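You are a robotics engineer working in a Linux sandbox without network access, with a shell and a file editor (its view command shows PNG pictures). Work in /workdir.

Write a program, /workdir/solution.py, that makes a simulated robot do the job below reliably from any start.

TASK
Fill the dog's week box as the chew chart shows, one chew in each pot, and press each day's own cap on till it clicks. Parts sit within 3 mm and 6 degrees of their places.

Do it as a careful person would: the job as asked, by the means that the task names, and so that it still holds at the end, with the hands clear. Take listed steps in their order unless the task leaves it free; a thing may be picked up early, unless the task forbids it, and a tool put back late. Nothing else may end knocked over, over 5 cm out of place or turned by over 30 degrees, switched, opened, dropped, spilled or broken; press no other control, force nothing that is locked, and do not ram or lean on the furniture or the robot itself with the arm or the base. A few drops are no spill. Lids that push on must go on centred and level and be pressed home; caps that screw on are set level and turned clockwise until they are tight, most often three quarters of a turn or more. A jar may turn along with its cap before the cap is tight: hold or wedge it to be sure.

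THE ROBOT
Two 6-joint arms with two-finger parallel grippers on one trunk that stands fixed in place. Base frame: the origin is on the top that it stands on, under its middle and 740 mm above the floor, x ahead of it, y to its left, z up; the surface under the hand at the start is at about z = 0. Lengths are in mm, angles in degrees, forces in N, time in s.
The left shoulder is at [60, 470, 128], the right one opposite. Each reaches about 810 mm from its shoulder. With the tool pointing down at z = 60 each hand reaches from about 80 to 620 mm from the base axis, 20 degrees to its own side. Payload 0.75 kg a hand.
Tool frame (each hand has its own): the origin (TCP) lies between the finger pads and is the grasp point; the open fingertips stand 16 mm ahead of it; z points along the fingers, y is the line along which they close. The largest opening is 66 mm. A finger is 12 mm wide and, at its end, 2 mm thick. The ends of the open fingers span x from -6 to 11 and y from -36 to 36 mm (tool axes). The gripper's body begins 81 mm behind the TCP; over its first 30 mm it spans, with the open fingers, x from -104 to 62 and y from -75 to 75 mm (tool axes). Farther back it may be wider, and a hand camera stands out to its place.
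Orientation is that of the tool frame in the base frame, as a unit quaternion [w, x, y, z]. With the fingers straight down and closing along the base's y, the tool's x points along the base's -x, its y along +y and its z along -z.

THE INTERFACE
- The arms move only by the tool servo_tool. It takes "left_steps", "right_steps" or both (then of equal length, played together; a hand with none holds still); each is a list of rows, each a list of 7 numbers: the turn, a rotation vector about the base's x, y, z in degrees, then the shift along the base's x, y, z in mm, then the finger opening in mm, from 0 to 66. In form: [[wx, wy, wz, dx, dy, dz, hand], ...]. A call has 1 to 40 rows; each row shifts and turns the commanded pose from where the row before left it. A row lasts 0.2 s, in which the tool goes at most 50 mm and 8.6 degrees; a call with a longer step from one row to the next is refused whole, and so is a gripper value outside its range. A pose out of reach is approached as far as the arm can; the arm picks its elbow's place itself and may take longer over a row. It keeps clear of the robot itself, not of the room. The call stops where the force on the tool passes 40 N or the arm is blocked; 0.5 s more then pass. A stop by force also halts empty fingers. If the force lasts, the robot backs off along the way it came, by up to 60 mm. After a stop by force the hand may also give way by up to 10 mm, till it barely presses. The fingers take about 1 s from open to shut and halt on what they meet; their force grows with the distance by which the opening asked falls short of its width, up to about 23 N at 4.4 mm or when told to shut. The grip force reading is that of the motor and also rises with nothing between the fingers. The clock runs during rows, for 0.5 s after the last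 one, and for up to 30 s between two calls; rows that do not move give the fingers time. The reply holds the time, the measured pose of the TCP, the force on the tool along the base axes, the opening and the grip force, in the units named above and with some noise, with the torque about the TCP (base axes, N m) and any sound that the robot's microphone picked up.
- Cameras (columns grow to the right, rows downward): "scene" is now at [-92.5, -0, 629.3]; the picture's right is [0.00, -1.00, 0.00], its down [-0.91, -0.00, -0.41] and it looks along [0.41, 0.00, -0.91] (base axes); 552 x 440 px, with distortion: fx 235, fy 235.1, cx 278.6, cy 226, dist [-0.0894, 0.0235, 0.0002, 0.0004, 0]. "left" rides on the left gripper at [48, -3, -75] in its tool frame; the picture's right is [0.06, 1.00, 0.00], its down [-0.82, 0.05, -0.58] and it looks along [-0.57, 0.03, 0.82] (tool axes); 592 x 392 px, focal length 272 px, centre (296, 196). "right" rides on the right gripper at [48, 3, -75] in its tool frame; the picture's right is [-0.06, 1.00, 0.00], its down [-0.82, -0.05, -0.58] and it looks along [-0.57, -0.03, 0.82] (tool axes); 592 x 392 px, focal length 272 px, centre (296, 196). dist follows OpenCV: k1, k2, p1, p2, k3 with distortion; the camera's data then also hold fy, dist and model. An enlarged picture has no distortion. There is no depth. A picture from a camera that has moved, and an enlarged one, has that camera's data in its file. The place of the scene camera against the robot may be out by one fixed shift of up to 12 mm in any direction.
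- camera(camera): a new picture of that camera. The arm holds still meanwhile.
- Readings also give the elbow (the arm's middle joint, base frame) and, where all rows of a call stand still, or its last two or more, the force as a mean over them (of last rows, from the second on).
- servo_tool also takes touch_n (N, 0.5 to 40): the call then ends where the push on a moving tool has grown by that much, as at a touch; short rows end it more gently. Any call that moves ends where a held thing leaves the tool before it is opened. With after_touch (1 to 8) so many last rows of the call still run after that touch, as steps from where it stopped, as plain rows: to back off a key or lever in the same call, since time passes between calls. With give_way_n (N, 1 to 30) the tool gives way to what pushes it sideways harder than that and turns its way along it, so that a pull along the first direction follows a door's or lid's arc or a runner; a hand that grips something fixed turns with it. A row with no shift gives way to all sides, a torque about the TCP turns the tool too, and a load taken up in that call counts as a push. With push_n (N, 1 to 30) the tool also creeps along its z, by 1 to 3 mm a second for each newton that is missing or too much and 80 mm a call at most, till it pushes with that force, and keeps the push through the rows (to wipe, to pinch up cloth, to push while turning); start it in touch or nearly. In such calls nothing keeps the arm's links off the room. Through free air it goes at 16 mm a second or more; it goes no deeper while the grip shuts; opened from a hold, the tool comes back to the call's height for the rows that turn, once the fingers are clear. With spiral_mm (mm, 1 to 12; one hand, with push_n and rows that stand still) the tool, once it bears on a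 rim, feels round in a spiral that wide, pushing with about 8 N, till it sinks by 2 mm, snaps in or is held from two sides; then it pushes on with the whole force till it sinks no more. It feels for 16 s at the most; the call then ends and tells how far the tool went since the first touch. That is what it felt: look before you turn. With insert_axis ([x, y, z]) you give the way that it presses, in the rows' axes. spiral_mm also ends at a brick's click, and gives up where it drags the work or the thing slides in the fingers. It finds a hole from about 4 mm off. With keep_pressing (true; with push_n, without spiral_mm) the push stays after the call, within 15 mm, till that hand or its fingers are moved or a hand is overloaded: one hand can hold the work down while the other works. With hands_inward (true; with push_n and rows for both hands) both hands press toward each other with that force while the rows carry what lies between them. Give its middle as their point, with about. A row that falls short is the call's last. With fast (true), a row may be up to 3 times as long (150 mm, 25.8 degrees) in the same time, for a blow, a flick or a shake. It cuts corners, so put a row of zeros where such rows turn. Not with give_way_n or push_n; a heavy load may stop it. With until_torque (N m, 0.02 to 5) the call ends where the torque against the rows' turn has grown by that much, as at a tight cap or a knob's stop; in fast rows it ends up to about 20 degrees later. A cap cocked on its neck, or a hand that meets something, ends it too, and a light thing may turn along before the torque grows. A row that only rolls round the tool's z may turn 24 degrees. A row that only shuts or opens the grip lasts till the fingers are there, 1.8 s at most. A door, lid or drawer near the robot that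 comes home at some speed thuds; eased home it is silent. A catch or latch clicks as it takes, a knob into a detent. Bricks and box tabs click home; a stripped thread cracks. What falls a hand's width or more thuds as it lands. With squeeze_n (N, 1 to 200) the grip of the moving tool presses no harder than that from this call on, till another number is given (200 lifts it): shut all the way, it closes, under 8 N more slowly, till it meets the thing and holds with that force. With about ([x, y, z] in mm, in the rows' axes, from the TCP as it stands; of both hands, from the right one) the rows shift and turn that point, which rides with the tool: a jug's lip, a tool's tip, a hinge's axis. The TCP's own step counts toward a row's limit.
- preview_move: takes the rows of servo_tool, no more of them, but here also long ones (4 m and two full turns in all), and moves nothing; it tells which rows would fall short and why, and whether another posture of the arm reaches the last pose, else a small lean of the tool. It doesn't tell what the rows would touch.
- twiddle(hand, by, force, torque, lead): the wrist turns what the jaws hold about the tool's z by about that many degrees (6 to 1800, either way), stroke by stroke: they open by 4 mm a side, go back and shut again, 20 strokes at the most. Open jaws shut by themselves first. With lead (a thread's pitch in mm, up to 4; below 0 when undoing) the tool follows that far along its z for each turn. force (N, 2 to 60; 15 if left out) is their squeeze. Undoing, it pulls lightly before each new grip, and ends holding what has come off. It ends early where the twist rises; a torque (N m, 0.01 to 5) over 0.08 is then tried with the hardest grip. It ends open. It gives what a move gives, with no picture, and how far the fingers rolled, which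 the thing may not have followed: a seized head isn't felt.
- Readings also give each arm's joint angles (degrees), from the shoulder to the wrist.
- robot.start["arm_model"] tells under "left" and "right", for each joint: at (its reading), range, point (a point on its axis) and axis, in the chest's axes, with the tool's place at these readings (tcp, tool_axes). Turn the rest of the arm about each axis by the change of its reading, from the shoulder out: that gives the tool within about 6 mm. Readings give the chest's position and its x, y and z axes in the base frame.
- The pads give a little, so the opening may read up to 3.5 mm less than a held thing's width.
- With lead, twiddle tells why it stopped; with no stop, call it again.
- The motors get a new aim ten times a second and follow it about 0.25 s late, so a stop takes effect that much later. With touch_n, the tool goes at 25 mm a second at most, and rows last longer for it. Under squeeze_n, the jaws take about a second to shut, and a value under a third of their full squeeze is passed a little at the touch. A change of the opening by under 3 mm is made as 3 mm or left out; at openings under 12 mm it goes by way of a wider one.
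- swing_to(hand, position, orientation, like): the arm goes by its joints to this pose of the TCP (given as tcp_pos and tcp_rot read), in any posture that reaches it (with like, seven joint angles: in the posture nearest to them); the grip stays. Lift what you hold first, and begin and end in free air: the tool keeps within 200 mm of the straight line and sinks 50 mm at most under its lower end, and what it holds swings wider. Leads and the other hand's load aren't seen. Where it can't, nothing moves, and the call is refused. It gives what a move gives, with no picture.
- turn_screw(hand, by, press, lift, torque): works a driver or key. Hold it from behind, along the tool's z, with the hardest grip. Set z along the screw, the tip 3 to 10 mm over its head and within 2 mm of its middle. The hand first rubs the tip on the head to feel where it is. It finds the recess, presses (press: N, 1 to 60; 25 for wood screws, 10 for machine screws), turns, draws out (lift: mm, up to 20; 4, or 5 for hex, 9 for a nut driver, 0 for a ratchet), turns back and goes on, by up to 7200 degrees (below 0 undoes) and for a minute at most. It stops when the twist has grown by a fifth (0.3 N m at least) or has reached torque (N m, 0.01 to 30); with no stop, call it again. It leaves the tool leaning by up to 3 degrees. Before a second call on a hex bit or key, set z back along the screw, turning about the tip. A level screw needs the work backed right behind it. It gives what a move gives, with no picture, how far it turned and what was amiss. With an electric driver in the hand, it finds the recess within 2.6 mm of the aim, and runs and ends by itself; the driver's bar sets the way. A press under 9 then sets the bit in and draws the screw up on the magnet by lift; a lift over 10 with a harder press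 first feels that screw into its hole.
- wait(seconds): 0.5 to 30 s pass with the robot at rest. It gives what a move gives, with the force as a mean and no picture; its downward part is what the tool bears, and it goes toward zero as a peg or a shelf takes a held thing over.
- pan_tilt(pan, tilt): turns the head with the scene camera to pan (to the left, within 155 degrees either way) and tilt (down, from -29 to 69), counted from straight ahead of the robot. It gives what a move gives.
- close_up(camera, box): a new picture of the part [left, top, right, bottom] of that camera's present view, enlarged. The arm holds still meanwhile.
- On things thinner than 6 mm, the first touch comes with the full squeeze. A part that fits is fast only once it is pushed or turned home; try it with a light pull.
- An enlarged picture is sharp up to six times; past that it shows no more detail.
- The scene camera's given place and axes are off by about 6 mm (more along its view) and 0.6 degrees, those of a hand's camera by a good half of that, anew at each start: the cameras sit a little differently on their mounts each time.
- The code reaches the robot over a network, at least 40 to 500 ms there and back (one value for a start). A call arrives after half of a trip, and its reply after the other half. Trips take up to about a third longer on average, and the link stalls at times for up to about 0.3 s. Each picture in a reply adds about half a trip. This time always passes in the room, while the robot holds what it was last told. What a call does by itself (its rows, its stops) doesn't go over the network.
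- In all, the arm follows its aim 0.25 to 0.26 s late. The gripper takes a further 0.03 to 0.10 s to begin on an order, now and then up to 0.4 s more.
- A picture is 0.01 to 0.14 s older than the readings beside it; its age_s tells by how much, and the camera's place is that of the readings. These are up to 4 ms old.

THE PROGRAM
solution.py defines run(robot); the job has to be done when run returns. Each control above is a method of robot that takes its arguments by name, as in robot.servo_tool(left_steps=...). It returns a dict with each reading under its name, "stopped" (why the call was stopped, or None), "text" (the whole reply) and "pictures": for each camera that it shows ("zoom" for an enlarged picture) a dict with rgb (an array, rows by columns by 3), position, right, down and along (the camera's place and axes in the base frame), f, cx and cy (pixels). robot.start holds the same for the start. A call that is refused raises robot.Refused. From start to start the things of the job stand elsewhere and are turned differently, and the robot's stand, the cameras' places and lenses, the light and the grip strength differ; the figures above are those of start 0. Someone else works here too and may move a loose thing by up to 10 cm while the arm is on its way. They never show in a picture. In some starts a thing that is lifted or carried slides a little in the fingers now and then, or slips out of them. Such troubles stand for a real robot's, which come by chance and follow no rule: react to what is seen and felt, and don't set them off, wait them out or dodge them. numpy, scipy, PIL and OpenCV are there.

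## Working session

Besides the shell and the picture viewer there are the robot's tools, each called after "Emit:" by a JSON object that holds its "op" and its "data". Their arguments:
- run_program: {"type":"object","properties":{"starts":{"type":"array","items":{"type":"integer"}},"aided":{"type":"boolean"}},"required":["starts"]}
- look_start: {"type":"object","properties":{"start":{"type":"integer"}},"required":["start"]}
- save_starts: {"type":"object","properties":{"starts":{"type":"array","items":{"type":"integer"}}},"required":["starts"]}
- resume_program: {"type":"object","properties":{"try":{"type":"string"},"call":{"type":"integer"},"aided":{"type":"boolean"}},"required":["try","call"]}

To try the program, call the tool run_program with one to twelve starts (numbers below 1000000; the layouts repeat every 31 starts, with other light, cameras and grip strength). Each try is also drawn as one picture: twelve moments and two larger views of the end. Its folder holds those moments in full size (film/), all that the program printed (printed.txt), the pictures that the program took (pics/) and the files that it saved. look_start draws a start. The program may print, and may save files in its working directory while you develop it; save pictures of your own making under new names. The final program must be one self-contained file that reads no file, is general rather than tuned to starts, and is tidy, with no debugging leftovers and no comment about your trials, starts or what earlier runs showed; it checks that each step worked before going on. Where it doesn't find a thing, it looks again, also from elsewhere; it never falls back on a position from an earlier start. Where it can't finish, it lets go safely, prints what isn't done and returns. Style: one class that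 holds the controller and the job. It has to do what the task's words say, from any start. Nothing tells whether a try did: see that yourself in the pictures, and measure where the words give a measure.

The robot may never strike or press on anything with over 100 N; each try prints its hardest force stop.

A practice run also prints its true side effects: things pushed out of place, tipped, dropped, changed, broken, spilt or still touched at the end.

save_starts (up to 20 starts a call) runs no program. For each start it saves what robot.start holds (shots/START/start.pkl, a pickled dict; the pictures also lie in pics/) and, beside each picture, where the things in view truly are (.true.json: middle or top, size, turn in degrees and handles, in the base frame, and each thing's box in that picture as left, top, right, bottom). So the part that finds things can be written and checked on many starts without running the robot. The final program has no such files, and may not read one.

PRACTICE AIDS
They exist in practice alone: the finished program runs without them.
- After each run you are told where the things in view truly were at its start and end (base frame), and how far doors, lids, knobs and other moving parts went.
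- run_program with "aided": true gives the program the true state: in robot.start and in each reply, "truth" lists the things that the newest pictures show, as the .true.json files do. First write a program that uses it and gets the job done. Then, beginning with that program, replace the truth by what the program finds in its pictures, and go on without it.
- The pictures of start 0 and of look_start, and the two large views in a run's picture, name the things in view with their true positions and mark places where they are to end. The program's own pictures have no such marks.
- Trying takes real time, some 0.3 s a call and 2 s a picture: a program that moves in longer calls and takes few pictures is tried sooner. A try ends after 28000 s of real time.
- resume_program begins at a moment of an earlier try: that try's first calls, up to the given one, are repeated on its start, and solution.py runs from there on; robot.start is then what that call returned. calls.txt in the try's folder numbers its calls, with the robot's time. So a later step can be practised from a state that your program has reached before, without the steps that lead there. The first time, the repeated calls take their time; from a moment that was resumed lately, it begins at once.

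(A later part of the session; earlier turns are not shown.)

View /workdir/dev/m.png

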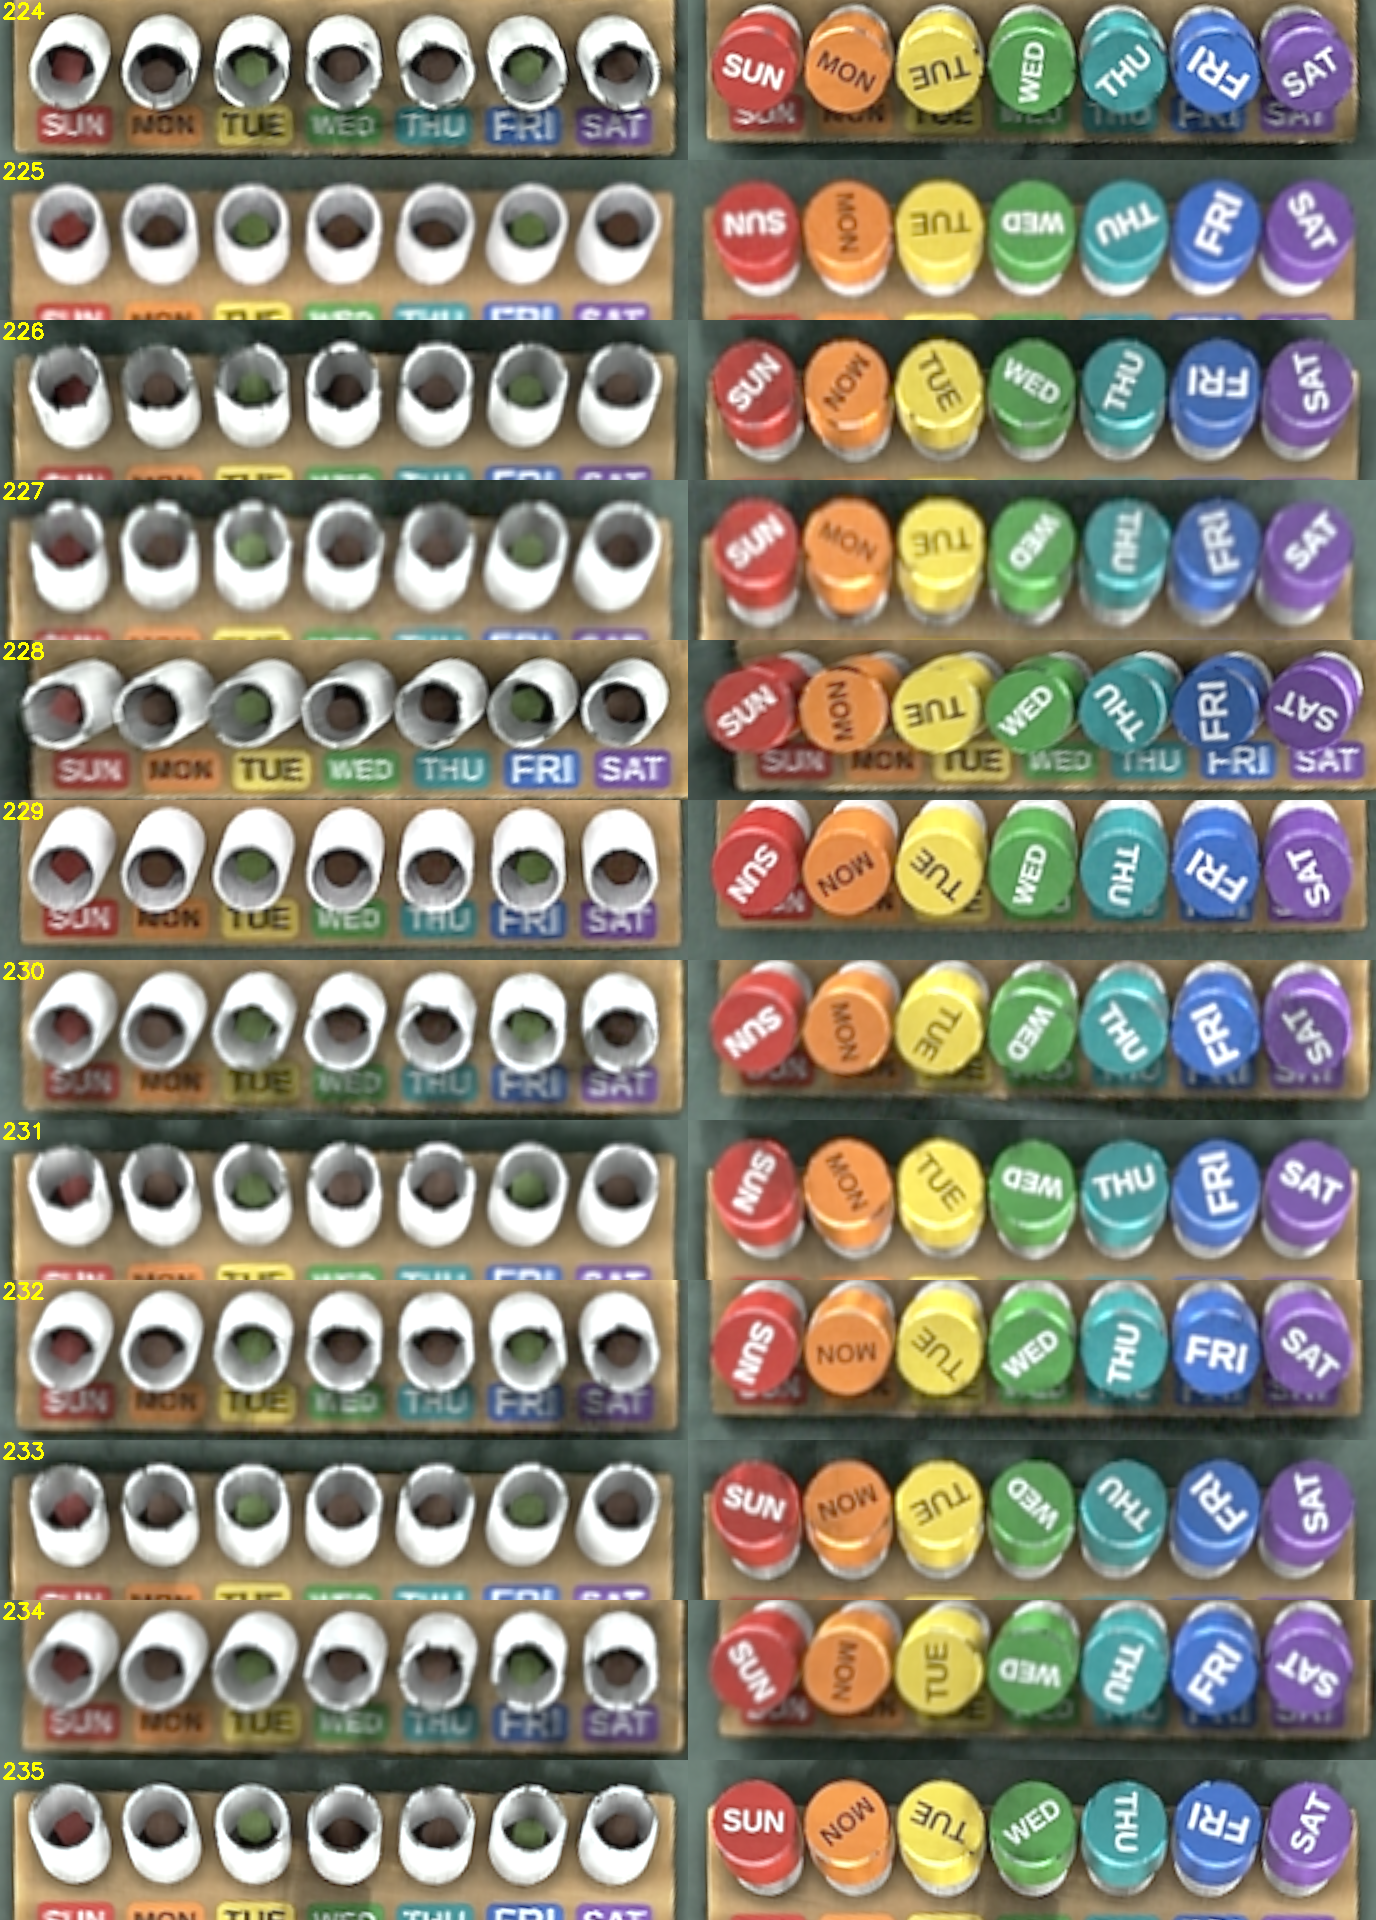

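```bash
cd /workdir && cat src/c_job.py | sed -n '520,1000p'
```

```text
        return self.stances(arm, place, opening, self.obstacles(arm, thing, day), YAWS + yaw_of(self.box.pose))

    def cheapest(self, picks, puts):
        """The best carry, given each arm's ways to pick a thing and to put it: cost, arm and both stances."""
        carries = [(pick[lean][0] + put[lean][0], arm, pick[lean][1], put[lean][1])
                   for arm, pick, put in zip(self.arms, picks, puts) for lean in pick if lean in put]
        return min(carries, key=lambda carry: carry[0], default=(np.inf, None, None, None))

    def free_spots(self, near, count):
        """Places on the bare mat with room round them, spread out and the nearest first."""
        grid = np.array([(x, y, 0.0) for x in range(120, 481, 20) for y in range(-400, 401, 20)])
        room = gaps(grid, np.delete(self.obstacles(self.arms[0]), 2, 0))[0].min(0)
        spots = []
        order = np.argsort(np.linalg.norm(grid - near, axis=1) - 4 * np.minimum(room, 70))
        for spot in grid[order[room[order] > 48]]:
            if len(spots) < count and all(np.linalg.norm(spot - other) > 55 for other in spots):
                spots.append(spot)
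        return spots

    def plan(self, things, day):
        """Which of these things to take toward the day's pot, and how: straight there or first to the mat."""
        hold = HOLDS[things[0].kind]
        puts = [self.pot_stances(arm, day, CAP_SEAT + 1 + hold.height, hold.opening - 8, things[0])
                for arm in self.arms]
        picks = [[self.grips(arm, thing) for arm in self.arms] for thing in things]
        plans = [(*self.cheapest(pick, puts), thing, True) for thing, pick in zip(things, picks)]
        if min(plan[0] for plan in plans) > 3:
            for spot in self.free_spots((250, 0, 0), 12):
                there = [self.grips(arm, things[0], spot, yaws=YAWS[::2]) for arm in self.arms]
                onward = 3 + self.cheapest(there, puts)[0]
                for thing, pick in zip(things, picks):
                    cost, *carry = self.cheapest(pick, there)
                    plans.append((cost + onward, *carry, thing, False))
        best = min(plans, key=lambda plan: plan[0])
        _log('plan', day, things[0].name, best[0], best[1] and best[1].name, best[2], best[3], best[5])  # DEV
        require(np.isfinite(best[0]), f"no hand can take the {things[0].name} to its pot")
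        return best[1:]

    def route(self, arm, goal, day=None):
        """Stances on a clear way to the goal that takes a held thing over the bare mat where it can."""
        def unwound(stance):
            bearing = np.arctan2(*(stance[:3] - arm.shoulder)[1::-1])
            return np.r_[stance[:3], bearing + wrap(stance[3] - bearing), stance[4]]

        def spaced(corners):
            pace = 24 if arm.held else 36
            legs = [np.linspace(first, last, int(max(np.linalg.norm((last - first)[:3]) / pace,
                                                     np.linalg.norm((last - first)[3:]) / (7 * DEG))) + 2)[1:]
                    for first, last in zip(corners, corners[1:])]
            return np.vstack(legs)

        start, goal = unwound(stance_of(self.tool(arm))), unwound(goal)
        ends = [[goal]]
        if day is not None:
            ends += [[goal + np.r_[side * self.box.pose[:3, 1], 0, 0], goal] for side in (-65, 55)]
        stops = [[]]
        for bearing in np.arange(-100, 41, 20) * arm.side * DEG:
            for radius in (270, 360, 450):
                place = arm.shoulder[:2] + rot_z(bearing)[:2, 0] * radius
                stops += [[np.r_[place, (start[2] + goal[2]) / 2, yaw, 0]] for yaw in np.linspace(start[3], goal[3], 3)]
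        obstacles, below = self.obstacles(arm, arm.held), np.array(self.low_things(arm.held))
        paths = [spaced([start, *stop, *end]) for stop in stops for end in ends]
        costs = [0.1 * len(path) + (0.4 * (gaps(path, below)[0].min(0) < 15).sum() if arm.held else 0)
                 for path in paths]
        opening = max(arm.width, arm.opening)
        least = max(self.effort(arm, stance, opening, obstacles) for stance in (start, goal))
        best = (np.inf, None)
        for number in np.argsort(costs):
            if costs[number] + 2 * least >= best[0] - 0.2:
                break
            worst = least
            for stance in paths[number]:
                worst = max(worst, self.effort(arm, stance, opening, obstacles))
                if costs[number] + 2 * worst >= best[0] or worst > max(TOO_TIGHT, least + 1):
                    break
            else:
                best = (costs[number] + 2 * worst, paths[number])
        require(best[1] is not None, f"the {arm.name} hand has no clear way")
        _log('route', len(best[1]), 'cost %.1f least %.1f' % (best[0], least))  # DEV
        return best[1]

    def travel(self, arm, goal, day=None):
        path = [self.joints(arm, stance_pose(stance)) for stance in self.route(arm, goal, day)]
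        before = ([arm.q] + path)[-2]
        self.follow(arm, path[:-1] + [before + share * (path[-1] - before) for share in (0.6, 0.9, 1)])

    def park(self, arm):
        if not arm.parked:
            self.rise(arm, LOOK_HEIGHT)
            outward = arm.side * 30 * DEG
            arm.opening = HOLDS["cap"].opening
            self.travel(arm, np.r_[arm.shoulder + rot_z(outward) @ (240, 0, 62), outward, 0])
            if not arm.finger_shifts:
                self.hand_view(arm)
            arm.parked = True

    def approach(self, arm, stance, thing):
        """Bring the empty hand over a stance and find the thing from there."""
        self.park(self.arms[arm is self.arms[0]])

        def hang_back(z):
            return at_height(stance, z) - np.r_[rot_z(stance[3])[:, 0] * max(stance[4], 0) * (z - stance[2]) / 2, 0, 0]
        if not arm.sighted:
            self.travel(arm, hang_back(LOOK_HEIGHT + 25))
            self.sight(arm)
        self.travel(arm, hang_back(LOOK_HEIGHT if thing.kind == "cap" else CARRY_HEIGHT))
        return self.look(arm, thing, 20)

    # ------------------------------------------------------------ handling things

    def pick(self, arm, thing, stance):
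        hold = HOLDS[thing.kind]
        arm.opening = hold.opening
        self.approach(arm, stance, thing)

        def over(height):
            return np.r_[apply(thing.pose, (0, 0, hold.height)) + (0, 0, height), stance[3:]]
        clear = 26 if thing.pose[2, 3] <= DISH_FLOOR else 34
        self.move(arm, self.joints(arm, stance_pose(over(clear))))
        self.look(arm, thing, 4, enlarged=True)
        ways = (self.grips(arm, thing, yaws=square_yaws(thing), leans=stance[4:])
                or self.grips(arm, thing, yaws=stance[3:4], leans=stance[4:]) or self.grips(arm, thing))
        require(ways, f"there is no room for the fingers beside the {thing.name}")
        planned, stance = stance, best_of(ways)
        turn = np.abs(wrap(stance[3:] - planned[3:])).max()
        if turn > 50 * DEG:
            self.rise(arm, CARRY_HEIGHT)
            self.travel(arm, at_height(stance, CARRY_HEIGHT))
        if turn > DEG:
            self.move(arm, self.joints(arm, stance_pose(over(clear - 6))))
            self.look(arm, thing, 4, enlarged=True)
        self.hover(arm, stance_pose(over(0)), 8)
        self.line_up(arm, lambda: GRIP, lambda: over(0)[:3], 1.2)
        self.lower(arm, GRIP, over(0)[2])
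        _log('at grip', apply(inv(self.tool(arm)), over(0)[:3]) - GRIP)  # DEV
        require(apply(self.tool(arm), GRIP)[2] < over(4.5)[2], f"the fingers do not get down beside the {thing.name}")
        self.grip(arm, 0, squeeze_n=hold.squeeze)
        arm.held, arm.grasp = thing, inv(self.tool(arm)) @ thing.pose
        if thing.kind == "cap":
            arm.grasp = between_fingers(arm.grasp)
        arm.grasp[1, 3] = 0
        require(self.holds(arm), f"the fingers missed the {thing.name}")
        self.rise(arm, CARRY_HEIGHT)
        require(self.holds(arm), f"the {thing.name} has left the fingers")
        require(tilt_of(thing.pose) < 10 * DEG, f"the {thing.name} sits askew in the fingers")

    def holding(self, arm, stance, place):
        """The tool's pose near a stance that has the held thing upright with its foot at a place."""
        axes = tool_axes(*stance[3:])
        turn = np.cross(axes @ arm.grasp[:3, 2], (0, 0, 1))
        axes = rot(turn * min(1, 12 * DEG / (np.linalg.norm(turn) + 1e-9))) @ axes
        return pose(axes, place - axes @ arm.grasp[:3, 3])

    def release(self, arm, gap):
        """Open by a gap, but not so far that the fingers jam, and go clear above what was held."""
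        self.grip(arm, arm.width + gap)
        if arm.width < arm.opening - 1.5:
            self.grip(arm, arm.width - 3)
        hold, arm.held = HOLDS[arm.held.kind], None
        self.lift(arm, 26)
        self.grip(arm, hold.opening, squeeze_n=FULL_SQUEEZE)

    def droop(self, arm):
        """How far the held thing's lowest point lies below the middle of its foot."""
        return -(loose_shape(arm.held) @ (self.tool(arm) @ arm.grasp)[2, :3]).min()

    def let_down(self, arm, floor):
        """Lower the held thing till its lowest point is at this height, and let it go."""
        self.lower(arm, arm.grasp[:3, 3], floor + self.droop(arm), learn=False)
        self.release(arm, 14)

    def set_down(self, arm, stance):
        height = CARRY_HEIGHT + 2 * self.droop(arm)
        self.rise(arm, height)
        self.travel(arm, at_height(stance, height))
        require(self.holds(arm), f"the {arm.held.name} has left the fingers")
        self.locate_held(arm, self.hand_view(arm))
        self.hover(arm, self.holding(arm, stance, np.r_[stance[:2], 0]), 12)
        self.let_down(arm, 0)

    def over_pot(self, arm, day, z, tolerance):
        """Line the held thing up for the shoulder to lower its foot to the height z in the pot's middle."""
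        def target():
            self.look(arm, self.box)
            return apply(self.box.pose, pot_middle(day, z))
        return self.line_up(arm, lambda: arm.grasp[:3, 3], target, tolerance)

    def bring(self, arm, day, stance, z, height):
        """Carry the held thing to hover over its place at the height z in the day's pot."""
        self.travel(arm, at_height(stance, CARRY_HEIGHT), day)
        self.look(arm, self.box, 20)
        require(arm.held.kind == "chew" or abs(upright_lean(arm) - stance[4]) < 13 * DEG,
                f"the {arm.held.name} sits askew in the fingers")
        self.hover(arm, self.holding(arm, stance, apply(self.box.pose, pot_middle(day, z))), height)

    def put_in_pot(self, arm, day, stance):
        self.bring(arm, day, stance, 28, 18)
        self.over_pot(arm, day, POT_TOP, 1.5)
        self.lower(arm, arm.grasp[:3, 3], POT_TOP + 4)
        for _ in range(3):
            hanging = self.tool(arm)[2, :3] @ (TIP - arm.grasp[:3, 3])
            if abs(self.over_pot(arm, day, DROP_HEIGHT - hanging, 0.8)) < 1.3:
                break
            self.lower(arm, TIP, DROP_HEIGHT, learn=False)
        _log('at release', apply(inv(self.box.pose) @ self.tool(arm), arm.grasp[:3, 3]) - pot_middle(day, 0))  # DEV
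        self.release(arm, 5)
        view = self.look(arm, self.box)
        require(self.chew_in_pot(view, day) == self.menu[day], f"no chew shows in {DAYS[day]}'s pot")
        self.filled.add(day)

    def put_on_pot(self, arm, day, stance):
        self.bring(arm, day, stance, 40, 10)
        self.over_pot(arm, day, 42, 1.0)
        clicks = self.clicks
        for _ in range(3):
            self.lower(arm, arm.grasp[:3, 3], 40)
            self.over_pot(arm, day, POT_TOP - 0.5, 0.6)
            self.lower(arm, arm.grasp[:3, 3], CAP_SEAT + 2.5, learn=False)
            self.look(arm, self.box)
            cap = pose(place=-pot_middle(day, 0)) @ inv(self.box.pose) @ self.tool(arm) @ arm.grasp
            _log('engaged', cap[:3, 3], tilt_of(cap) / DEG)  # DEV
            caught = cap[2, 3] < POT_TOP - 2.5 or cap[2, 3] < POT_TOP - 0.7 and np.hypot(*cap[:2, 3]) < 1.2
            if self.clicks > clicks or caught and tilt_of(cap) < 6 * DEG:
                break
        else:
            raise RuntimeError(f"the {DAYS[day]} cap does not go over its pot")
        self.release(arm, 14)
        self.capped.add(day)
        if self.clicks > clicks:
            self.clicked.add(day)

    def visit(self, day):
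        """Bring an empty hand over the day's pot; returns the arm, its stance for pressing and its view."""
        ways = [(cost + (arm.parked or abs(wrap(stance[3] - stance_of(self.tool(arm))[3])) / 2), arm, stance)
                for arm in self.arms for cost, stance in self.pot_stances(arm, day, CAP_SEAT + HEIGHT + 6, 6).values()]
        require(ways, f"no hand reaches {DAYS[day]}'s pot")
        _, arm, stance = min(ways, key=lambda way: way[0])
        arm.opening = HOLDS["cap"].opening
        return arm, stance, self.approach(arm, stance, self.box)

    def press(self, arm, day, stance):
        """Press the cap that lies on the day's pot with the shut fingertips till it clicks."""
        top = CAP_SEAT + HEIGHT + 1
        self.grip(arm, 6, squeeze_n=FULL_SQUEEZE)
        point, axes = TIP + (np.clip(stance[4] / DEG, -4, 4), 0, 0), tool_axes(*stance[3:])

        def target():
            self.look(arm, self.box)
            return apply(self.box.pose, pot_middle(day, top))
        self.hover(arm, pose(axes, apply(self.box.pose, pot_middle(day, top)) - axes @ point), 9)
        self.lift(arm, -self.line_up(arm, lambda: point, target, 1.2), learn=False)
        clicks = self.clicks
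        for force in range(8, 44, 4):
            self.push(arm, point, force)
            _log('push', force, apply(inv(self.box.pose) @ self.tool(arm), point) - pot_middle(day, 0), self.reply[arm.name + '_force'])  # DEV
            if self.clicks > clicks or self.reply["stopped"]:
                break
        self.relax(arm)
        self.lift(arm, 25, learn=False)
        require(self.clicks > clicks, f"the {DAYS[day]} cap does not click")
        self.clicked.add(day)

    def recover(self):
        """Set down on the mat what a hand still holds."""
        for arm in self.arms:
            if arm.held:
                self.grip(arm, 0)
                if not self.holds(arm):
                    arm.held = None
                    self.grip(arm, arm.width + 10, squeeze_n=FULL_SQUEEZE)
                    continue
                self.rise(arm, CARRY_HEIGHT)
                self.locate_held(arm, self.hand_view(arm))
                lean = np.clip(upright_lean(arm), LEANS[0], LEANS[-1])
                spots = self.free_spots(apply(self.tool(arm), GRIP), 8)
                ways = {number: way for number, spot in enumerate(spots)
                        for way in self.grips(arm, arm.held, spot, leans=[lean]).values()}
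                require(ways, f"there is no room to set the {arm.held.name} down")
                self.set_down(arm, best_of(ways))

    def withdraw(self, arm):
        """Put down, where it is, what could not be taken anywhere else, and take the hand away."""
        if arm.held:
            below = np.array(self.low_things(arm.held))
            beside = gaps(apply(self.tool(arm), [GRIP]), below)[0][:, 0]
            self.let_down(arm, below[beside < CAP_RADIUS, 6].max(initial=0))
        self.park(arm)

    # ------------------------------------------------------------ the job

    def fetch(self, colour, day, put):
        if not any(thing.colour == colour for thing in self.loose):
            self.search(colour)
        things = [thing for thing in self.loose if thing.colour == colour]
        require(things, f"no loose {colour} {'chew' if colour in CHEWS else 'cap'} is to be seen")
        things = [thing for thing in things if thing.pose[2, 3] > DISH_FLOOR] or things
        arm, pick, place, thing, direct = self.plan(things, day)
        self.pick(arm, thing, pick)
        if direct:
            put(arm, day, place)
        else:
            self.set_down(arm, place)
        self.loose = [other for other in self.loose if other is not thing]

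    def fill(self, day):
        chew = self.menu[day]
        require(chew, f"the chart's row for {DAYS[day]} is not to be read")
        if day in self.occupied or chew in self.missing():
            there = self.chew_in_pot(self.visit(day)[2], day)
            require(there in (None, chew), f"a {there} chew lies in {DAYS[day]}'s pot")
            if there:
                self.filled.add(day)
                return
        self.fetch(chew, day, self.put_in_pot)

    def close(self, day):
        if day not in self.capped:
            self.fetch(DAYS[day], day, self.put_on_pot)
        if day in self.capped - self.clicked:
            arm, stance, view = self.visit(day)
            if self.cap_is_seated(view, day):
                self.press(arm, day, stance)
            else:
                print(f"The {DAYS[day]} cap lies askew and is put on anew.")
                self.capped.discard(day)
                place = self.box.pose @ pose(place=pot_middle(day, CAP_SEAT + 4))
                self.loose.append(make_thing("cap", DAYS[day], place))
                self.fetch(DAYS[day], day, self.put_on_pot)

    def next_step(self, attempts):
        """All chews come first, then the caps, from the right arm outward; a step that drags on waits its turn."""
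        pots = apply(self.box.pose, [pot_middle(day) for day in range(7)])
        days = sorted(range(7), key=lambda day: np.linalg.norm(pots[day] - self.arms[1].shoulder))
        for action, due in ((self.fill, set(days) - self.filled), (self.close, self.filled - self.clicked)):
            steps = [(action, day) for day in days if day in due and attempts[action, day] < 9]
            if steps:
                return min(steps, key=lambda step: attempts[step] // 3)
        return None

    def work(self):
        attempts = Counter()
        for _ in range(80):
            step = None
            try:
                self.recover()
                self.survey()
                step = self.next_step(attempts)
                if step is None:
                    break
                step[0](step[1])
            except (RuntimeError, self.robot.Refused) as trouble:
                print(f"Trying again: {trouble}.")
                _log('TROUBLE', trouble)  # DEV
                for arm in self.arms:
                    arm.failures += [] if arm.parked else [stance_of(self.tool(arm))]
            attempts[step] += 1
            if attempts[None] > 8:
                break
        for arm in self.arms:
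            try:
                self.withdraw(arm)
            except (RuntimeError, self.robot.Refused) as trouble:
                print(f"The {arm.name} hand stays where it is: {trouble}.")
        undone = [f"{DAYS[day]}'s {'cap' if day in self.filled else 'chew and cap'}"
                  for day in range(7) if day not in self.clicked]
        print("Not done: " + ", ".join(undone) + "." if undone else "The week box is filled and closed.")


def run(robot):
    WeekBoxJob(robot).work()
```

```bash
cd /workdir && cat src/a_geom.py
```

```text
"""Fill the dog's week box as the chew chart shows and press each day's cap on.

Lengths are in mm, angles in radians and poses are 4 x 4 matrices. The world frame is the robot's
base frame with the table top at z = 0.
"""
from collections import Counter
from functools import lru_cache
from types import SimpleNamespace

import cv2
import numpy as np
from scipy.ndimage import gaussian_filter1d, uniform_filter1d
from scipy.spatial.transform import Rotation

DEG = np.pi / 180
DAYS = ("sunday", "monday", "tuesday", "wednesday", "thursday", "friday", "saturday")
# Each chew's number of sides, its width across them and the radius of its corners.
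CHEWS = {"flea": (4, 16.0, 3.2), "joint": (4, 18.0, 9.0), "skin": (6, 17.0, 3.0)}

# The week box in its own frame: x runs from Sunday to Saturday, the labels lie toward -y.
POT_PITCH, POT_Y, POT_RADIUS, POT_BORE, POT_TOP = 46.0, 11.3, 18.0, 15.0, 36.0
BOARD_HALF, BOARD_TOP, LABEL_Y = (170.0, 42.5), 14.4, -26.75
# Caps and chews are equally high; a cap that is on has its lower edge at CAP_SEAT.
HEIGHT, CAP_RADIUS, CAP_SEAT = 16.0, 21.5, 28.0
DISH_HALF, DISH_FLOOR, DISH_TOP = (100.0, 75.0), 4.0, 12.0
CHART_SIZE, CHART_LEAN, CHART_DEPTH = (420.0, 300.0), 30 * DEG, 193.0

# The point between the fingertips and the one at which things are held, in the tool's frame.
TIP, GRIP = np.array([3.7, 0.0, 16.0]), np.array([3.7, 0.0, 11.0])
FULL_SQUEEZE = 200
# For each kind of thing: how high it is gripped, the opening before that, the squeeze and the widths it may read.
HOLDS = {"chew": SimpleNamespace(height=13.0, opening=36.0, squeeze=3.5, widths=(11, 24)),
         "cap": SimpleNamespace(height=9.5, opening=62.0, squeeze=FULL_SQUEEZE, widths=(36, 47))}
CARRY_HEIGHT, LOOK_HEIGHT = 70.0, 85.0
# The fingertips stay just above a pot when they let a chew go: they would jam in its bore.
DROP_HEIGHT = POT_TOP + 2.5
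LEANS, YAWS = np.arange(-30, 31, 10) * DEG, np.arange(0, 360, 15) * DEG
# The range in which each joint is used, and the width of the band in which its ends are shunned.
JOINT_RANGE = np.array([[-140, -60, 26, -75, 14, -165], [140, 79, 160, 75, 122, 165]]) * DEG
JOINT_MARGIN = np.array([3, 1.5, 6, 10, 5, 12]) * DEG
# The effort of a pose that just touches something or has a joint at the end of its range.
TOO_TIGHT = 6.0
# For each joint: how far it trails its command, how much that varies, its stiffness and how unsure its reading is.
FRICTION = np.array([0.13, 1.1, 0.45, 0.1, 0.22, 0.15]) * DEG
SCATTER = np.array([0.1, 0.22, 0.27, 0.13, 0.2, 0.15]) * DEG
STIFFNESS = np.array([100, 280, 420, 25, 60, 20]) * 1000.0
JOINT_DOUBT = np.array([1.0, 1.0, 1.2, 3.0, 2.0, 3.0]) * DEG
# The covariance of the errors of the six joint readings and of the scene camera's shift in x and y.
OFFSET_DOUBT = np.diag(np.r_[JOINT_DOUBT, 10, 10] ** 2)

# The mat's colour in white light, and for each other colour its hue (degrees) and least and most saturation.
MAT = (56, 72, 65)
COLOURS = {
    "grey": (0, -0.04, 0.04), "wood": (66, 0.17, 0.33), "mat": (-176, 0.04, 0.13),
    "sunday": (32, 0.42, 1), "monday": (53, 0.38, 1), "tuesday": (82, 0.29, 1), "wednesday": (147, 0.24, 1),
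    "thursday": (-148, 0.23, 1), "friday": (-107, 0.27, 1), "saturday": (-68, 0.19, 1),
    "flea": (32, 0.22, 1), "joint": (50, 0.11, 0.38), "skin": (120, 0.13, 1),
}


# ---------------------------------------------------------------- poses and the arm's geometry

def rot(vector):
    return cv2.Rodrigues(np.array(vector, float))[0]


def rot_y(angle):
    c, s = np.cos(angle), np.sin(angle)
    return np.array([[c, 0, s], [0, 1, 0], [-s, 0, c]])


def rot_z(angle):
    c, s = np.cos(angle), np.sin(angle)
    return np.array([[c, -s, 0], [s, c, 0], [0, 0, 1]])


def turn_of(axes):
    return Rotation.from_matrix(axes).as_rotvec()


def wrap(angle, period=2 * np.pi):
    return (angle + period / 2) % period - period / 2


def pose(axes=np.eye(3), place=(0, 0, 0)):
    matrix = np.eye(4)
    matrix[:3, :3], matrix[:3, 3] = axes, place
    return matrix


def inv(matrix):
    return pose(matrix[:3, :3].T, -matrix[:3, :3].T @ matrix[:3, 3])


def apply(matrix, points):
    return np.asarray(points) @ matrix[:3, :3].T + matrix[:3, 3]


def small_pose(step):
    """The pose of a step (shift, rotation vector)."""
    return pose(rot(step[3:]), step[:3])


def step_of(matrix):
    return np.r_[matrix[:3, 3], turn_of(matrix[:3, :3])]


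def tool_axes(yaw, lean=0.0):
    """Fingers down, the camera looking toward yaw, leaning that way about the closing line."""
    return rot_z(yaw) @ rot_y(np.pi - lean)


def stance_pose(stance):
    """The tool's pose for a stance: the grip point's x, y and z, then the tool's yaw and lean."""
    axes = tool_axes(*stance[3:])
    return pose(axes, stance[:3] - axes @ GRIP)


def stance_of(tool):
    yaw = np.arctan2(-tool[0, 1], tool[1, 1])
    ahead = rot_z(-yaw) @ tool[:3, 2]
    return np.r_[apply(tool, GRIP), yaw, np.arctan2(ahead[0], -ahead[2])]


def at_height(stance, z):
    return np.r_[stance[:2], z, stance[3:]]


def yaw_of(matrix):
    return np.arctan2(matrix[1, 0], matrix[0, 0])


def tilt_of(matrix):
    return np.arccos(np.clip(matrix[2, 2], -1, 1))


def forward(arm, q):
    axes = rot_z(q[0]) @ rot_y(q[1])
    place = arm.shoulder + arm.links[0] * axes[:, 2]
    axes = axes @ rot_y(q[2])
    place = place + arm.links[1] * axes[:, 2]
    axes = axes @ rot_z(q[3]) @ rot_y(q[4]) @ rot_z(q[5])
    return pose(axes, place + arm.links[2] * axes[:, 2])


def inverse(arm, tool):
    """Waist, shoulder, elbow, forearm roll, wrist and tool roll; out of reach, the elbow is straight."""
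    upper, fore, hand = arm.links
    wrist = tool[:3, 3] - hand * tool[:3, 2] - arm.shoulder
    bend = np.arccos(np.clip((wrist @ wrist - upper ** 2 - fore ** 2) / (2 * upper * fore), -1, 1))
    waist = np.arctan2(wrist[1], wrist[0])
    shoulder = np.arctan2(np.hypot(*wrist[:2]), wrist[2]) - np.arctan2(fore * np.sin(bend), upper + fore * np.cos(bend))
    rest = (rot_z(waist) @ rot_y(shoulder + bend)).T @ tool[:3, :3]
    return np.array([waist, shoulder, bend, np.arctan2(rest[1, 2], rest[0, 2]),
                     np.arccos(np.clip(rest[2, 2], -1, 1)), np.arctan2(rest[2, 1], -rest[2, 0])])


def point_slopes(arm, q, point=(0, 0, 0)):
    """The shift of a point of the tool and the tool's turn (base axes) for a unit turn of each joint."""
    here, columns = forward(arm, q), []
    for nudge in np.eye(6) * 1e-4:
        there = forward(arm, q + nudge)
        turn = there[:3, :3] @ here[:3, :3].T
        columns.append([*(apply(there, point) - apply(here, point)), turn[2, 1], turn[0, 2], turn[1, 0]])
    return np.array(columns).T / 1e-4


def sag(q):
    """What the command must add for the arm's weight."""
    return np.array([0, -2 * DEG * np.sin(q[1]), 0, 0, 0, 0])


def read_pose(reply, name):
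    return pose(Rotation.from_quat(np.roll(reply[name + "_tcp_rot"], -1)).as_matrix(), reply[name + "_tcp_pos"])


def picture_pose(picture):
    left, _, right = np.linalg.svd(np.c_[picture["right"], picture["down"], picture["along"]])
    return pose(left @ right, picture["position"])


@lru_cache
def hand_points(opening):
    """Points on the fingers, the way that their tips close, the gripper's body and the wrist, in the tool's frame."""
    fingers = [(x, side * (opening / 2 + y), 16 - back) for back in (0, 5, 10, 17, 27, 42, 65) for side in (-1, 1)
               for x in (-1.2 - 0.36 * back, 3.7, 8.7 + 0.2 * back) for y in (0.06 * back, min(2.5 + 0.44 * back, 29))]
    fingers += [(3.7, side * (opening / 2 - closed), 16) for side in (-1, 1) for closed in (3, 6, 9)]
    body = [(x, y, z) for x in np.linspace(-104, 62, 7) for y in np.linspace(-75, 75, 7) for z in (-81, -111)]
    return np.vstack([fingers, body] + [ring(50, z, 8) for z in (-150, -190, -230)])


def block(place, half, radius, top, margin, slope=0.0):
    """An obstacle: an upright block with rounded corners round a pose, whose top may rise along its y."""
    return [*place[:2, 3], yaw_of(place), *np.maximum(np.array(half) - radius, 0), radius, top, slope, margin]


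def post(place, radius, top, margin):
    return block(pose(place=(*place[:2], 0)), (0, 0), radius, top, margin)


def gaps(points, obstacles):
    """How far each point lies beside each obstacle, and how far above it."""
    x, y, yaw, half_x, half_y, radius, top, slope = obstacles.T[:8, :, None]
    local = (points[:, 0] - x + 1j * (points[:, 1] - y)) * np.exp(-1j * yaw)
    beside = np.hypot(np.maximum(np.abs(local.real) - half_x, 0), np.maximum(np.abs(local.imag) - half_y, 0)) - radius
    return beside, (points[:, 2] - top - slope * local.imag) / np.hypot(1, slope)
```

View /workdir/start0/pics/000_scene.png

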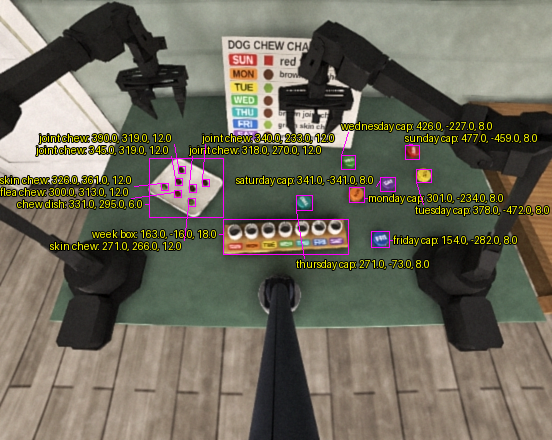

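```bash
cd /workdir && ls -la --time-style=full-iso runs | awk '{print $7,$9}' | tail -42; ls dev; ls start0 start0/pics; cat dev/rec.py; cat dev/full.py
```

```text
09:13:00.167456762 022_start63
09:13:52.611454407 022_start64
09:11:00.015462158 022_start65
09:12:33.211457973 022_start66
09:48:28.223361194 023_start200
09:46:33.879366329 023_start201
09:46:53.763365436 023_start202
09:49:13.975359139 023_start203
09:48:59.331359797 023_start204
09:44:37.615371550 023_start205
09:43:44.999373913 023_start206
09:49:50.675357491 023_start207
09:52:49.303349469 023_start208
09:45:29.347369227 023_start209
09:45:02.487370433 023_start210
09:46:32.423366394 023_start211
10:23:12.419267595 024_start203
10:26:50.627257795 024_start208
10:56:12.719178662 025_start212
10:56:24.187178147 025_start213
10:58:27.895172591 025_start214
10:57:30.139175185 025_start215
10:58:01.023173798 025_start216
10:56:37.639177543 025_start217
10:58:56.723171296 025_start218
10:55:03.059181790 025_start219
10:55:42.775180006 025_start220
10:56:19.503178357 025_start221
10:55:50.331179667 025_start222
10:55:11.719181401 025_start223
11:36:44.615069448 026_start224
11:36:58.195068838 026_start225
11:37:47.851066608 026_start226
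11:37:50.731066479 026_start227
11:40:03.371060522 026_start228
11:43:04.135052404 026_start229
11:39:47.599061230 026_start230
11:38:01.407065999 026_start231
11:44:40.203048090 026_start232
11:42:14.319024783 026_start233
11:38:44.899064046 026_start234
11:42:53.803052868 026_start235
base.py
boxdata.pkl
boxes.py
build.sh
check.py
core0.py
crop.py
drop.py
ed.py
exp1.py
exp2.py
exp3.py
exp4.py
exp5.py
exp_prev.py
exp_rel.py
fc.py
fm.py
fr.py
fr2.py
full.py
g1.py
geo.py
guard.py
held.pkl
hist.py
inpot.pkl
inpot.py
inpot22.pkl
inpot25.pkl
jd.py
jd2.py
kin.py
lab.pkl
lay.py
layouts.pkl
lib.py
load.py
m.png
mk_held.py
mk_sv.py
mont.py
moves.py
ov0.png
ov1.png
ov2.png
ov3.png
overview.py
plan_new.txt
plan_old.txt
ray.py
rec.py
rel.py
rel2.py
seq.py
shape.pkl
shape.py
shape2.py
show.py
sol_015.py
stats.py
steps.py
sv
sv.py
t_b2.py
t_box.py
t_cap.py
t_cap2.py
t_cap3.py
t_chart.py
t_col.py
t_drag.py
t_err.py
t_f.py
t_f2.py
t_held.py
t_inpot.py
t_inpot2.py
t_k.py
t_kf.py
t_lab.py
t_lab2.py
t_last.py
t_one.py
t_plan.py
t_replay.py
t_sight.py
t_sv.py
t_sv2.py
tr.py
v1.py
verify.py
start0:
pics

start0/pics:
000_left.json
000_left.png
000_right.json
000_right.png
000_scene.json
000_scene.png

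import pickle as _pk, os as _os, time as _time, traceback as _tb
_OUT=open('dev.txt','w')
np.set_printoptions(linewidth=220,suppress=True,precision=2)
def _log(*a): print(f'[{len(_R.log)-1}]',*[round(float(x),2) if isinstance(x,(float,np.floating)) else x for x in a],file=_OUT,flush=True)
log=_log
class _Rec:
    def __init__(s,robot):
        global _R; _R=s
        s._r=robot; s.start=robot.start; s.Refused=robot.Refused; s.log=[('start',{},s._strip(robot.start),'')]; s.tag=''; s.truth={}; s.now=[]; s._t(robot.start)
    def _t(s,r):
        if r.get('truth'): s.now=r['truth']; s.truth.update({t['name']:t for t in r['truth']})
    def _strip(s,r):
        r=dict(r); r['pictures']={c:{k:v for k,v in p.items() if k!='rgb'} for c,p in r.get('pictures',{}).items()}; return r
    def __getattr__(s,n):
        f=getattr(s._r,n)
        def g(**k):
            r=f(**k); s.log.append((n,k,s._strip(r),s.tag)); s._t(r)
            if r.get('stopped'): log('STOPPED',r['stopped'])
            if r.get('heard'): log('SOUND',r['heard'])
            if n=='servo_tool':
                for l in r.get('text','').split('\n'):
                    if ':' not in l[:28] and l.strip() and 'joints allow' not in l: log('TEXT',l[:200])
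            return r
        return g
    def save(s): _pk.dump(s.log,open('log.pkl','wb'))
_fit=fit_outline;_N=[0];_FITS=[]
def fit_outline(view,parts,*a,**k):
    _DBG[:]=[];f=_fit(view,parts,*a,**k);n=len(_R.log)-1;_N[0]+=1;_R.fit=f
    if view.size[0]>1000: return f
    _FITS.append((n,view.pose,parts[0][1],a,f))
    im=(255*np.clip(view.rgb[:,:,::-1]/230,0,1)**.7).astype(np.uint8).copy()
    if _DBG:
        for u,ok in zip(project(view,apply(f.placing,_DBG[0])),_DBG[2]): cv2.circle(im,tuple(np.round(u*16).astype(int)),16,(0,255,0) if ok else (255,0,255),-1,cv2.LINE_AA,4)
    cv2.putText(im,f'{n} {parts[0][1]} {f.share:.2f}',(4,18),0,.6,(0,255,255),2)
    cv2.imwrite(f'fit_{n:04d}_{_N[0]:04d}.jpg',im,[1,80]);log('fit',parts[0][1],f.share)
    return f
def _surveyed(s,view):
    n=len(_R.log)-1;im=np.clip(view.rgb[:,:,::-1],0,255).astype(np.uint8).copy()
    for t in s.loose:
        u=project(view,apply(inv(view.pose),t.pose[:3,3]+(0,0,10))).astype(int);cv2.putText(im,t.colour[:3],tuple(u+(12,-12)),0,.5,(0,255,255),1)
    cv2.imwrite(f'sv_{n:04d}.jpg',im,[1,85])
    log('SURVEY box',s.box.pose[:2,3],yaw_of(s.box.pose)/DEG,'pots',''.join((s.chew_in_pot(view,d) or '-')[0] for d in range(7)),'filled',sorted(s.filled),'capped',sorted(s.capped),'loose',' '.join('%s(%d,%d)'%(t.colour[:3],*t.pose[:2,3]) for t in s.loose))

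def _capfit(view,colour,expected,placing,edges,within):
    n=len(_R.log)-1;_N[0]+=1;d=inv(expected)@placing
    im=(255*np.clip(view.rgb[:,:,::-1]/230,0,1)**.7).astype(np.uint8).copy()
    for u in project(view,apply(placing,np.vstack([ring(20,16,32),ring(21.5,0,32)]))): cv2.circle(im,tuple(np.round(u*16).astype(int)),14,(0,255,255),-1,cv2.LINE_AA,4)
    cv2.putText(im,f'{n} {colour} {edges:.2f} {within:.2f}',(4,18),0,.6,(0,255,255),2)
    cv2.imwrite(f'fit_{n:04d}_{_N[0]:04d}.jpg',im,[1,80]);log('capfit',colour,edges,within,'moved',d[:3,3],tilt_of(d)/DEG)
def run(robot):
    robot=_Rec(robot);t=_time.time();job=WeekBoxJob(robot)
    try: job.work()
    except Exception: log('CRASH',_tb.format_exc());print(_tb.format_exc()[-600:])
    finally: log('END calls',len(robot.log),'real',_time.time()-t,'sim',job.reply['time_s']);robot.save();_pk.dump(_FITS,open('fits.pkl','wb'))
```

```bash
cd /workdir && for f in drop exp_rel rel rel2 inpot t_inpot2; do echo "=== $f"; cat dev/$f.py; done; ls runs | cut -d_ -f1 | uniq -c; ls runs/02[0-4]*/log.pkl | wc -l; nproc
```

```text
=== drop
# practice only: opens the fingers at random moments of a carry, to exercise the recovery from a lost hold
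def run(robot):
    robot=_Rec(robot);t=_time.time();job=WeekBoxJob(robot);R=np.random.default_rng(int(abs(robot.start['left_tcp_pos'][0]*10)+abs(robot.start['right_tcp_pos'][1]*10)));S=dict(held=None,at=-1,n=0,count=0)
    plain=robot.servo_tool
    def servo(**k):
        key='left_steps' if 'left_steps' in k else 'right_steps';arm=job.arms[key[0]=='r']
        if arm.held is not S['held']:
            S.update(held=arm.held,n=0,at=R.choice([0,1,1,1,1,2,2,3,4]) if arm.held and R.random()<.3 and S['count']<5 else -1)
        if arm.held and k[key][-1][6]==0:
            if S['n']==S['at']:
                rows=[list(r) for r in k[key]];i=int(R.uniform(.2,1)*max(len(rows)-6,1));S['count']+=1
                for r in rows[i:i+5]: r[6]=float(arm.width+7)
                k[key]=rows;log('DROP',arm.held.name,'call',S['n'],'row',i,'of',len(rows));print('[test drop]',arm.held.name,S['n'])
            S['n']+=1
        return plain(**k)
    robot.servo_tool=servo
    try: job.work()
    except Exception: log('CRASH',_tb.format_exc());print(_tb.format_exc()[-600:])
    finally: log('END calls',len(robot.log),'real',_time.time()-t,'sim',job.reply['time_s']);robot.save();_pk.dump(_FITS,open('fits.pkl','wb'))
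=== exp_rel

def run(robot):
    robot=_Rec(robot);job=WeekBoxJob(robot);arm=job.arms[0];rng=np.random.default_rng(1)
    def truth(place):
        robot.camera(camera='left');c=[t for t in robot.now if t['name'].endswith('chew')]
        return min(c,key=lambda t:np.hypot(*(np.array(t['centre'])[:2]-place[:2])))
    try:
        job.survey()
        for kind in ('flea','joint','flea','skin'):
            for i in range(16):
                try:
                    if i==0 or fresh:
                        job.recover();job.survey()
                        thing=[t for t in job.loose if t.colour==kind][0];home=thing.pose[:3,3].copy()
                    fresh=False
                    job.pick(arm,thing,best_of(job.grips(arm,thing)))
                    st=stance_of(job.tool(arm));job.locate_held(arm,job.hand_view(arm))
                    job.hover(arm,job.holding(arm,st,np.r_[home[:2],21]),12)
                    job.lower(arm,TIP,29.5,learn=False)
                    m=i%4;foot=apply(job.tool(arm),arm.grasp[:3,3]);a=truth(foot);w=arm.width
                    job.grip(arm,w+(5,10,18,40)[m],squeeze_n=200)
                    w1=arm.width;b=truth(foot);arm.held=None
                    d=rot_z(-st[3])@(np.array(b['centre'])-a['centre'])
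                    log('REL',m,kind,*d,a['tilt'],b['tilt'],w,w1,b['yaw']-a['yaw'],*(rot_z(-st[3])@job.tool(arm)[:3,2]/DEG)[:2],*(arm.grasp[:3,3]))
                    job.lift(arm,26);job.grip(arm,36,squeeze_n=200)
                    thing.pose=pose(rot_z(yaw_of(thing.pose)),np.r_[foot[:2],4])
                except RuntimeError as e: log('TROUBLE',e);fresh=True
    except Exception: log('CRASH',_tb.format_exc());print(_tb.format_exc()[-600:])
    finally: robot.save()
=== rel
# rel.py rundirs : for each chew release: lean, estimate at release and final offset, in the tool's level frame
import sys,re
from lib import *
rows=[]
for d in sys.argv[1:]:
    L=load(d,False)
    for line in open(d+'/dev.txt'):
        m=re.match(r'\[(\d+)\] at release \[(.*)\]',line)
        if not m: continue
        n=int(m[1]);est=np.array(m[2].split(),float)
        arm='left' if 'left_steps' in L[n][1] else 'right' if 'right_steps' in L[n][1] else None
        if arm is None: arm=L[n][1].get('camera')
        k=n
        while 'left_tcp_pos' not in L[k][2]: k-=1
        T0=read_pose(L[k][2],arm);w0=L[k][2][arm+'_gripper_width']
        yaw=np.arctan2(-T0[0,1],T0[1,1]);ahead=rot_z(-yaw)@T0[:3,2];lean=np.arctan2(ahead[0],-ahead[2])
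        T1=read_pose(L[n+1][2],arm);w1=L[n+1][2][arm+'_gripper_width']
        def truth(j):
            T=L[j][2].get('truth',[]);b=[t for t in T if t['name']=='week box']
            if not b: return None
            box=pose(rot_z(b[0]['yaw']*DEG),[*b[0]['centre'][:2],0])
            c=[t for t in T if t['name'].endswith('chew')]
            c=min(c,key=lambda t:np.hypot(*(np.array(t['centre'])-T0[:3,3])[:2])) if c else None
            if c is None: return None
            p=apply(inv(box),c['centre']);day=int(round(p[0]/46))+3
            return c,box,p-pot_middle(day,0),day
        j=n
        while L[j][0]!='camera': j-=1
        i=n+1
        while L[i][0]!='camera': i+=1
        a,b=truth(j),truth(i)
        if not a or not b: continue
        R=rot_z(-yaw)@b[1][:3,:3]
        rows.append((d[5:8]+d[14:],b[0]['name'][0],b[3],lean/DEG,a[0]['tilt'],*(R@est)[:2],est[2],*(R@a[2])[:2],*(R@b[2])[:2],w0,w1,*(rot_z(-yaw)@(T1-T0)[:3,3])))
rows.sort(key=lambda r:-np.hypot(*r[10:12]))
for r in rows[:22]: print('%s %s d%d lean %3.0f tilt %2d est %4.1f %4.1f z%4.1f | before %4.1f %4.1f | after %4.1f %4.1f | w %.1f %.1f | tcp %.1f %.1f %.1f'%r)
X=np.array([r[3:] for r in rows],float);K=np.array([r[1] for r in rows])
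for k in 'fjs':
    x=X[K==k];print(k,len(x),'est',x[:,2:4].mean(0),x[:,2:4].std(0),'before',x[:,5:7].mean(0),x[:,5:7].std(0),'after',x[:,7:9].mean(0),x[:,7:9].std(0),'after-est',(x[:,7:9]-x[:,2:4]).mean(0),(x[:,7:9]-x[:,2:4]).std(0),'tilt',np.percentile(x[:,1],[50,90,100]))
for lo,hi in((-40,-6),(-6,6),(6,16),(16,40)):
    x=X[(X[:,0]>lo)&(X[:,0]<=hi)]
    if len(x): print(lo,hi,len(x),'after-est',(x[:,7:9]-x[:,2:4]).mean(0),(x[:,7:9]-x[:,2:4]).std(0))
for lo,hi in((-1,1),(1,2),(2,3),(3,40)):
    x=X[(X[:,1]>lo)&(X[:,1]<=hi)]
    if len(x): print('tilt',lo,hi,len(x),'after-est',(x[:,7:9]-x[:,2:4]).mean(0),(x[:,7:9]-x[:,2:4]).std(0))
D=np.array([r[2] for r in rows])
for d in range(7):
    x=X[D==d];print('day',d,len(x),'after-est',(x[:,7:9]-x[:,2:4]).mean(0),(x[:,7:9]-x[:,2:4]).std(0),'est z',x[:,4].mean().round(1),'true z before-est',np.mean([r[-1] for r in rows if r[2]==d]).round(1))
=== rel2
import sys,re,glob,numpy as np
np.set_printoptions(precision=2,suppress=True,linewidth=200)
R=[];tr=0
for d in sys.argv[1:]:
    for l in open(d+'/dev.txt'):
        tr+='TROUBLE' in l
        if ' REL ' in l:
            p=l.split()[2:];R.append((int(p[0]),p[1][0],*map(float,p[2:])))
print('troubles',tr)
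for m in sorted({r[0] for r in R}):
    X=np.array([r[2:] for r in R if r[0]==m]);ok=X[:,4]<20
    print(m,len(X),'toppled',(~ok).sum(),'mean',X[ok,:3].mean(0),'sd',X[ok,:2].std(0),'|y| pct',np.percentile(np.abs(X[ok,1]),[50,75,90,100]),'gap',np.percentile(X[:,6]-X[:,5],[0,50,100]),'tilt',X[:,3].mean().round(1))
for k in 'fjs':
    print(k,[np.array([r[3] for r in R if r[0]==m and r[1]==k]).std().round(2) for m in sorted({r[0] for r in R})])
=== inpot
# inpot.py rundirs : where the chews lie in their pots, by the truth
import sys,re
from lib import *
out=[]
for d in sys.argv[1:]:
    L=load(d,False);pots={}
    for n,l in enumerate(L):
        T=l[2].get('truth',[])
        b=[t for t in T if t['name']=='week box']
        if not b: continue
        box=pose(rot_z(b[0]['yaw']*DEG),[*b[0]['centre'][:2],0])
        for t in T:
            p=apply(inv(box),t['centre']);k=int(round(p[0]/46))+3
            if t['name'].endswith('chew') and 0<=k<7 and np.hypot(*(p-pot_middle(k))[:2])<9 and p[2]<26: pots.setdefault(k,[]).append((t['name'][0],*(p-pot_middle(k))[:2],t['tilt']))
    print(d[9:],' '.join(f"{v[0][0]}{np.hypot(*v[0][1:3]):.1f}/{np.hypot(*v[-1][1:3]):.1f}"+(f"t{v[-1][3]}" if v[-1][3] else '') for k,v in sorted(pots.items())))
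    out+=[np.hypot(*v[-1][1:3]) for v in pots.values()]
print(np.percentile(out,[10,50,75,90,99]).round(1),(np.array(out)>3).mean())
=== t_inpot2
import pickle,sys
from lib import *
O=sum((pickle.load(open(f,'rb')) for f in sys.argv[1:]),[])
X=np.array([(rot_z(-o[8])[:2,:2]@o[3]) for o in O]);arm=np.array([o[6] for o in O]);kind=np.array([o[7] for o in O]);lean=np.array([o[9] for o in O])/DEG;roll=np.array([o[10] for o in O])/DEG;run=np.array([o[0][5:] for o in O])
print('all',X.mean(0),X.std(0))
for a in('left','right'):
    for k in('flea','joint','skin'):
        m=(arm==a)&(kind==k);print(a,k,m.sum(),X[m].mean(0),X[m].std(0))
for lo,hi in((-40,6),(6,16),(16,40)):
    m=(lean>lo)&(lean<=hi);print('lean',lo,hi,m.sum(),X[m].mean(0),X[m].std(0))
print('roll',roll.mean(),roll.std(),np.corrcoef(roll,X[:,1])[0,1])
g=np.array([r+a for r,a in zip(run,arm)]);res=np.array([X[i]-X[(g==g[i])&(np.arange(len(g))!=i)].mean(0) for i in range(len(g)) if (g==g[i]).sum()>2]);print('leave-one-out by run+arm',res.std(0))
print(np.histogram(X[:,1],np.arange(-4.25,4.3,.5))[0]);print(np.histogram(X[:,0],np.arange(-4.25,4.3,.5))[0])
Y=np.array([(*(rot_z(-o[8])[:2,:2]@o[3]),*(rot_z(-o[8])[:2,:2]@o[4])) for o in O if o[4] is not None and np.hypot(*o[4])<9])
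if len(Y): print('pic-truth',(Y[:,:2]-Y[:,2:]).mean(0),(Y[:,:2]-Y[:,2:]).std(0),'common sd',[np.sqrt(np.cov(Y[:,i],Y[:,i+2])[0,1]).round(2) for i in(0,1)],'truth sd',Y[:,2:].std(0))
      1 002
      1 004
      1 005
      1 006
      6 007
      1 008
      3 009
     12 010
      2 011
      1 012
      1 013
      1 014
      8 015
      8 016
     12 017
     12 018
      4 019
      5 020
      1 021
     12 022
     12 023
      2 024
     12 025
     12 026
19
2
```

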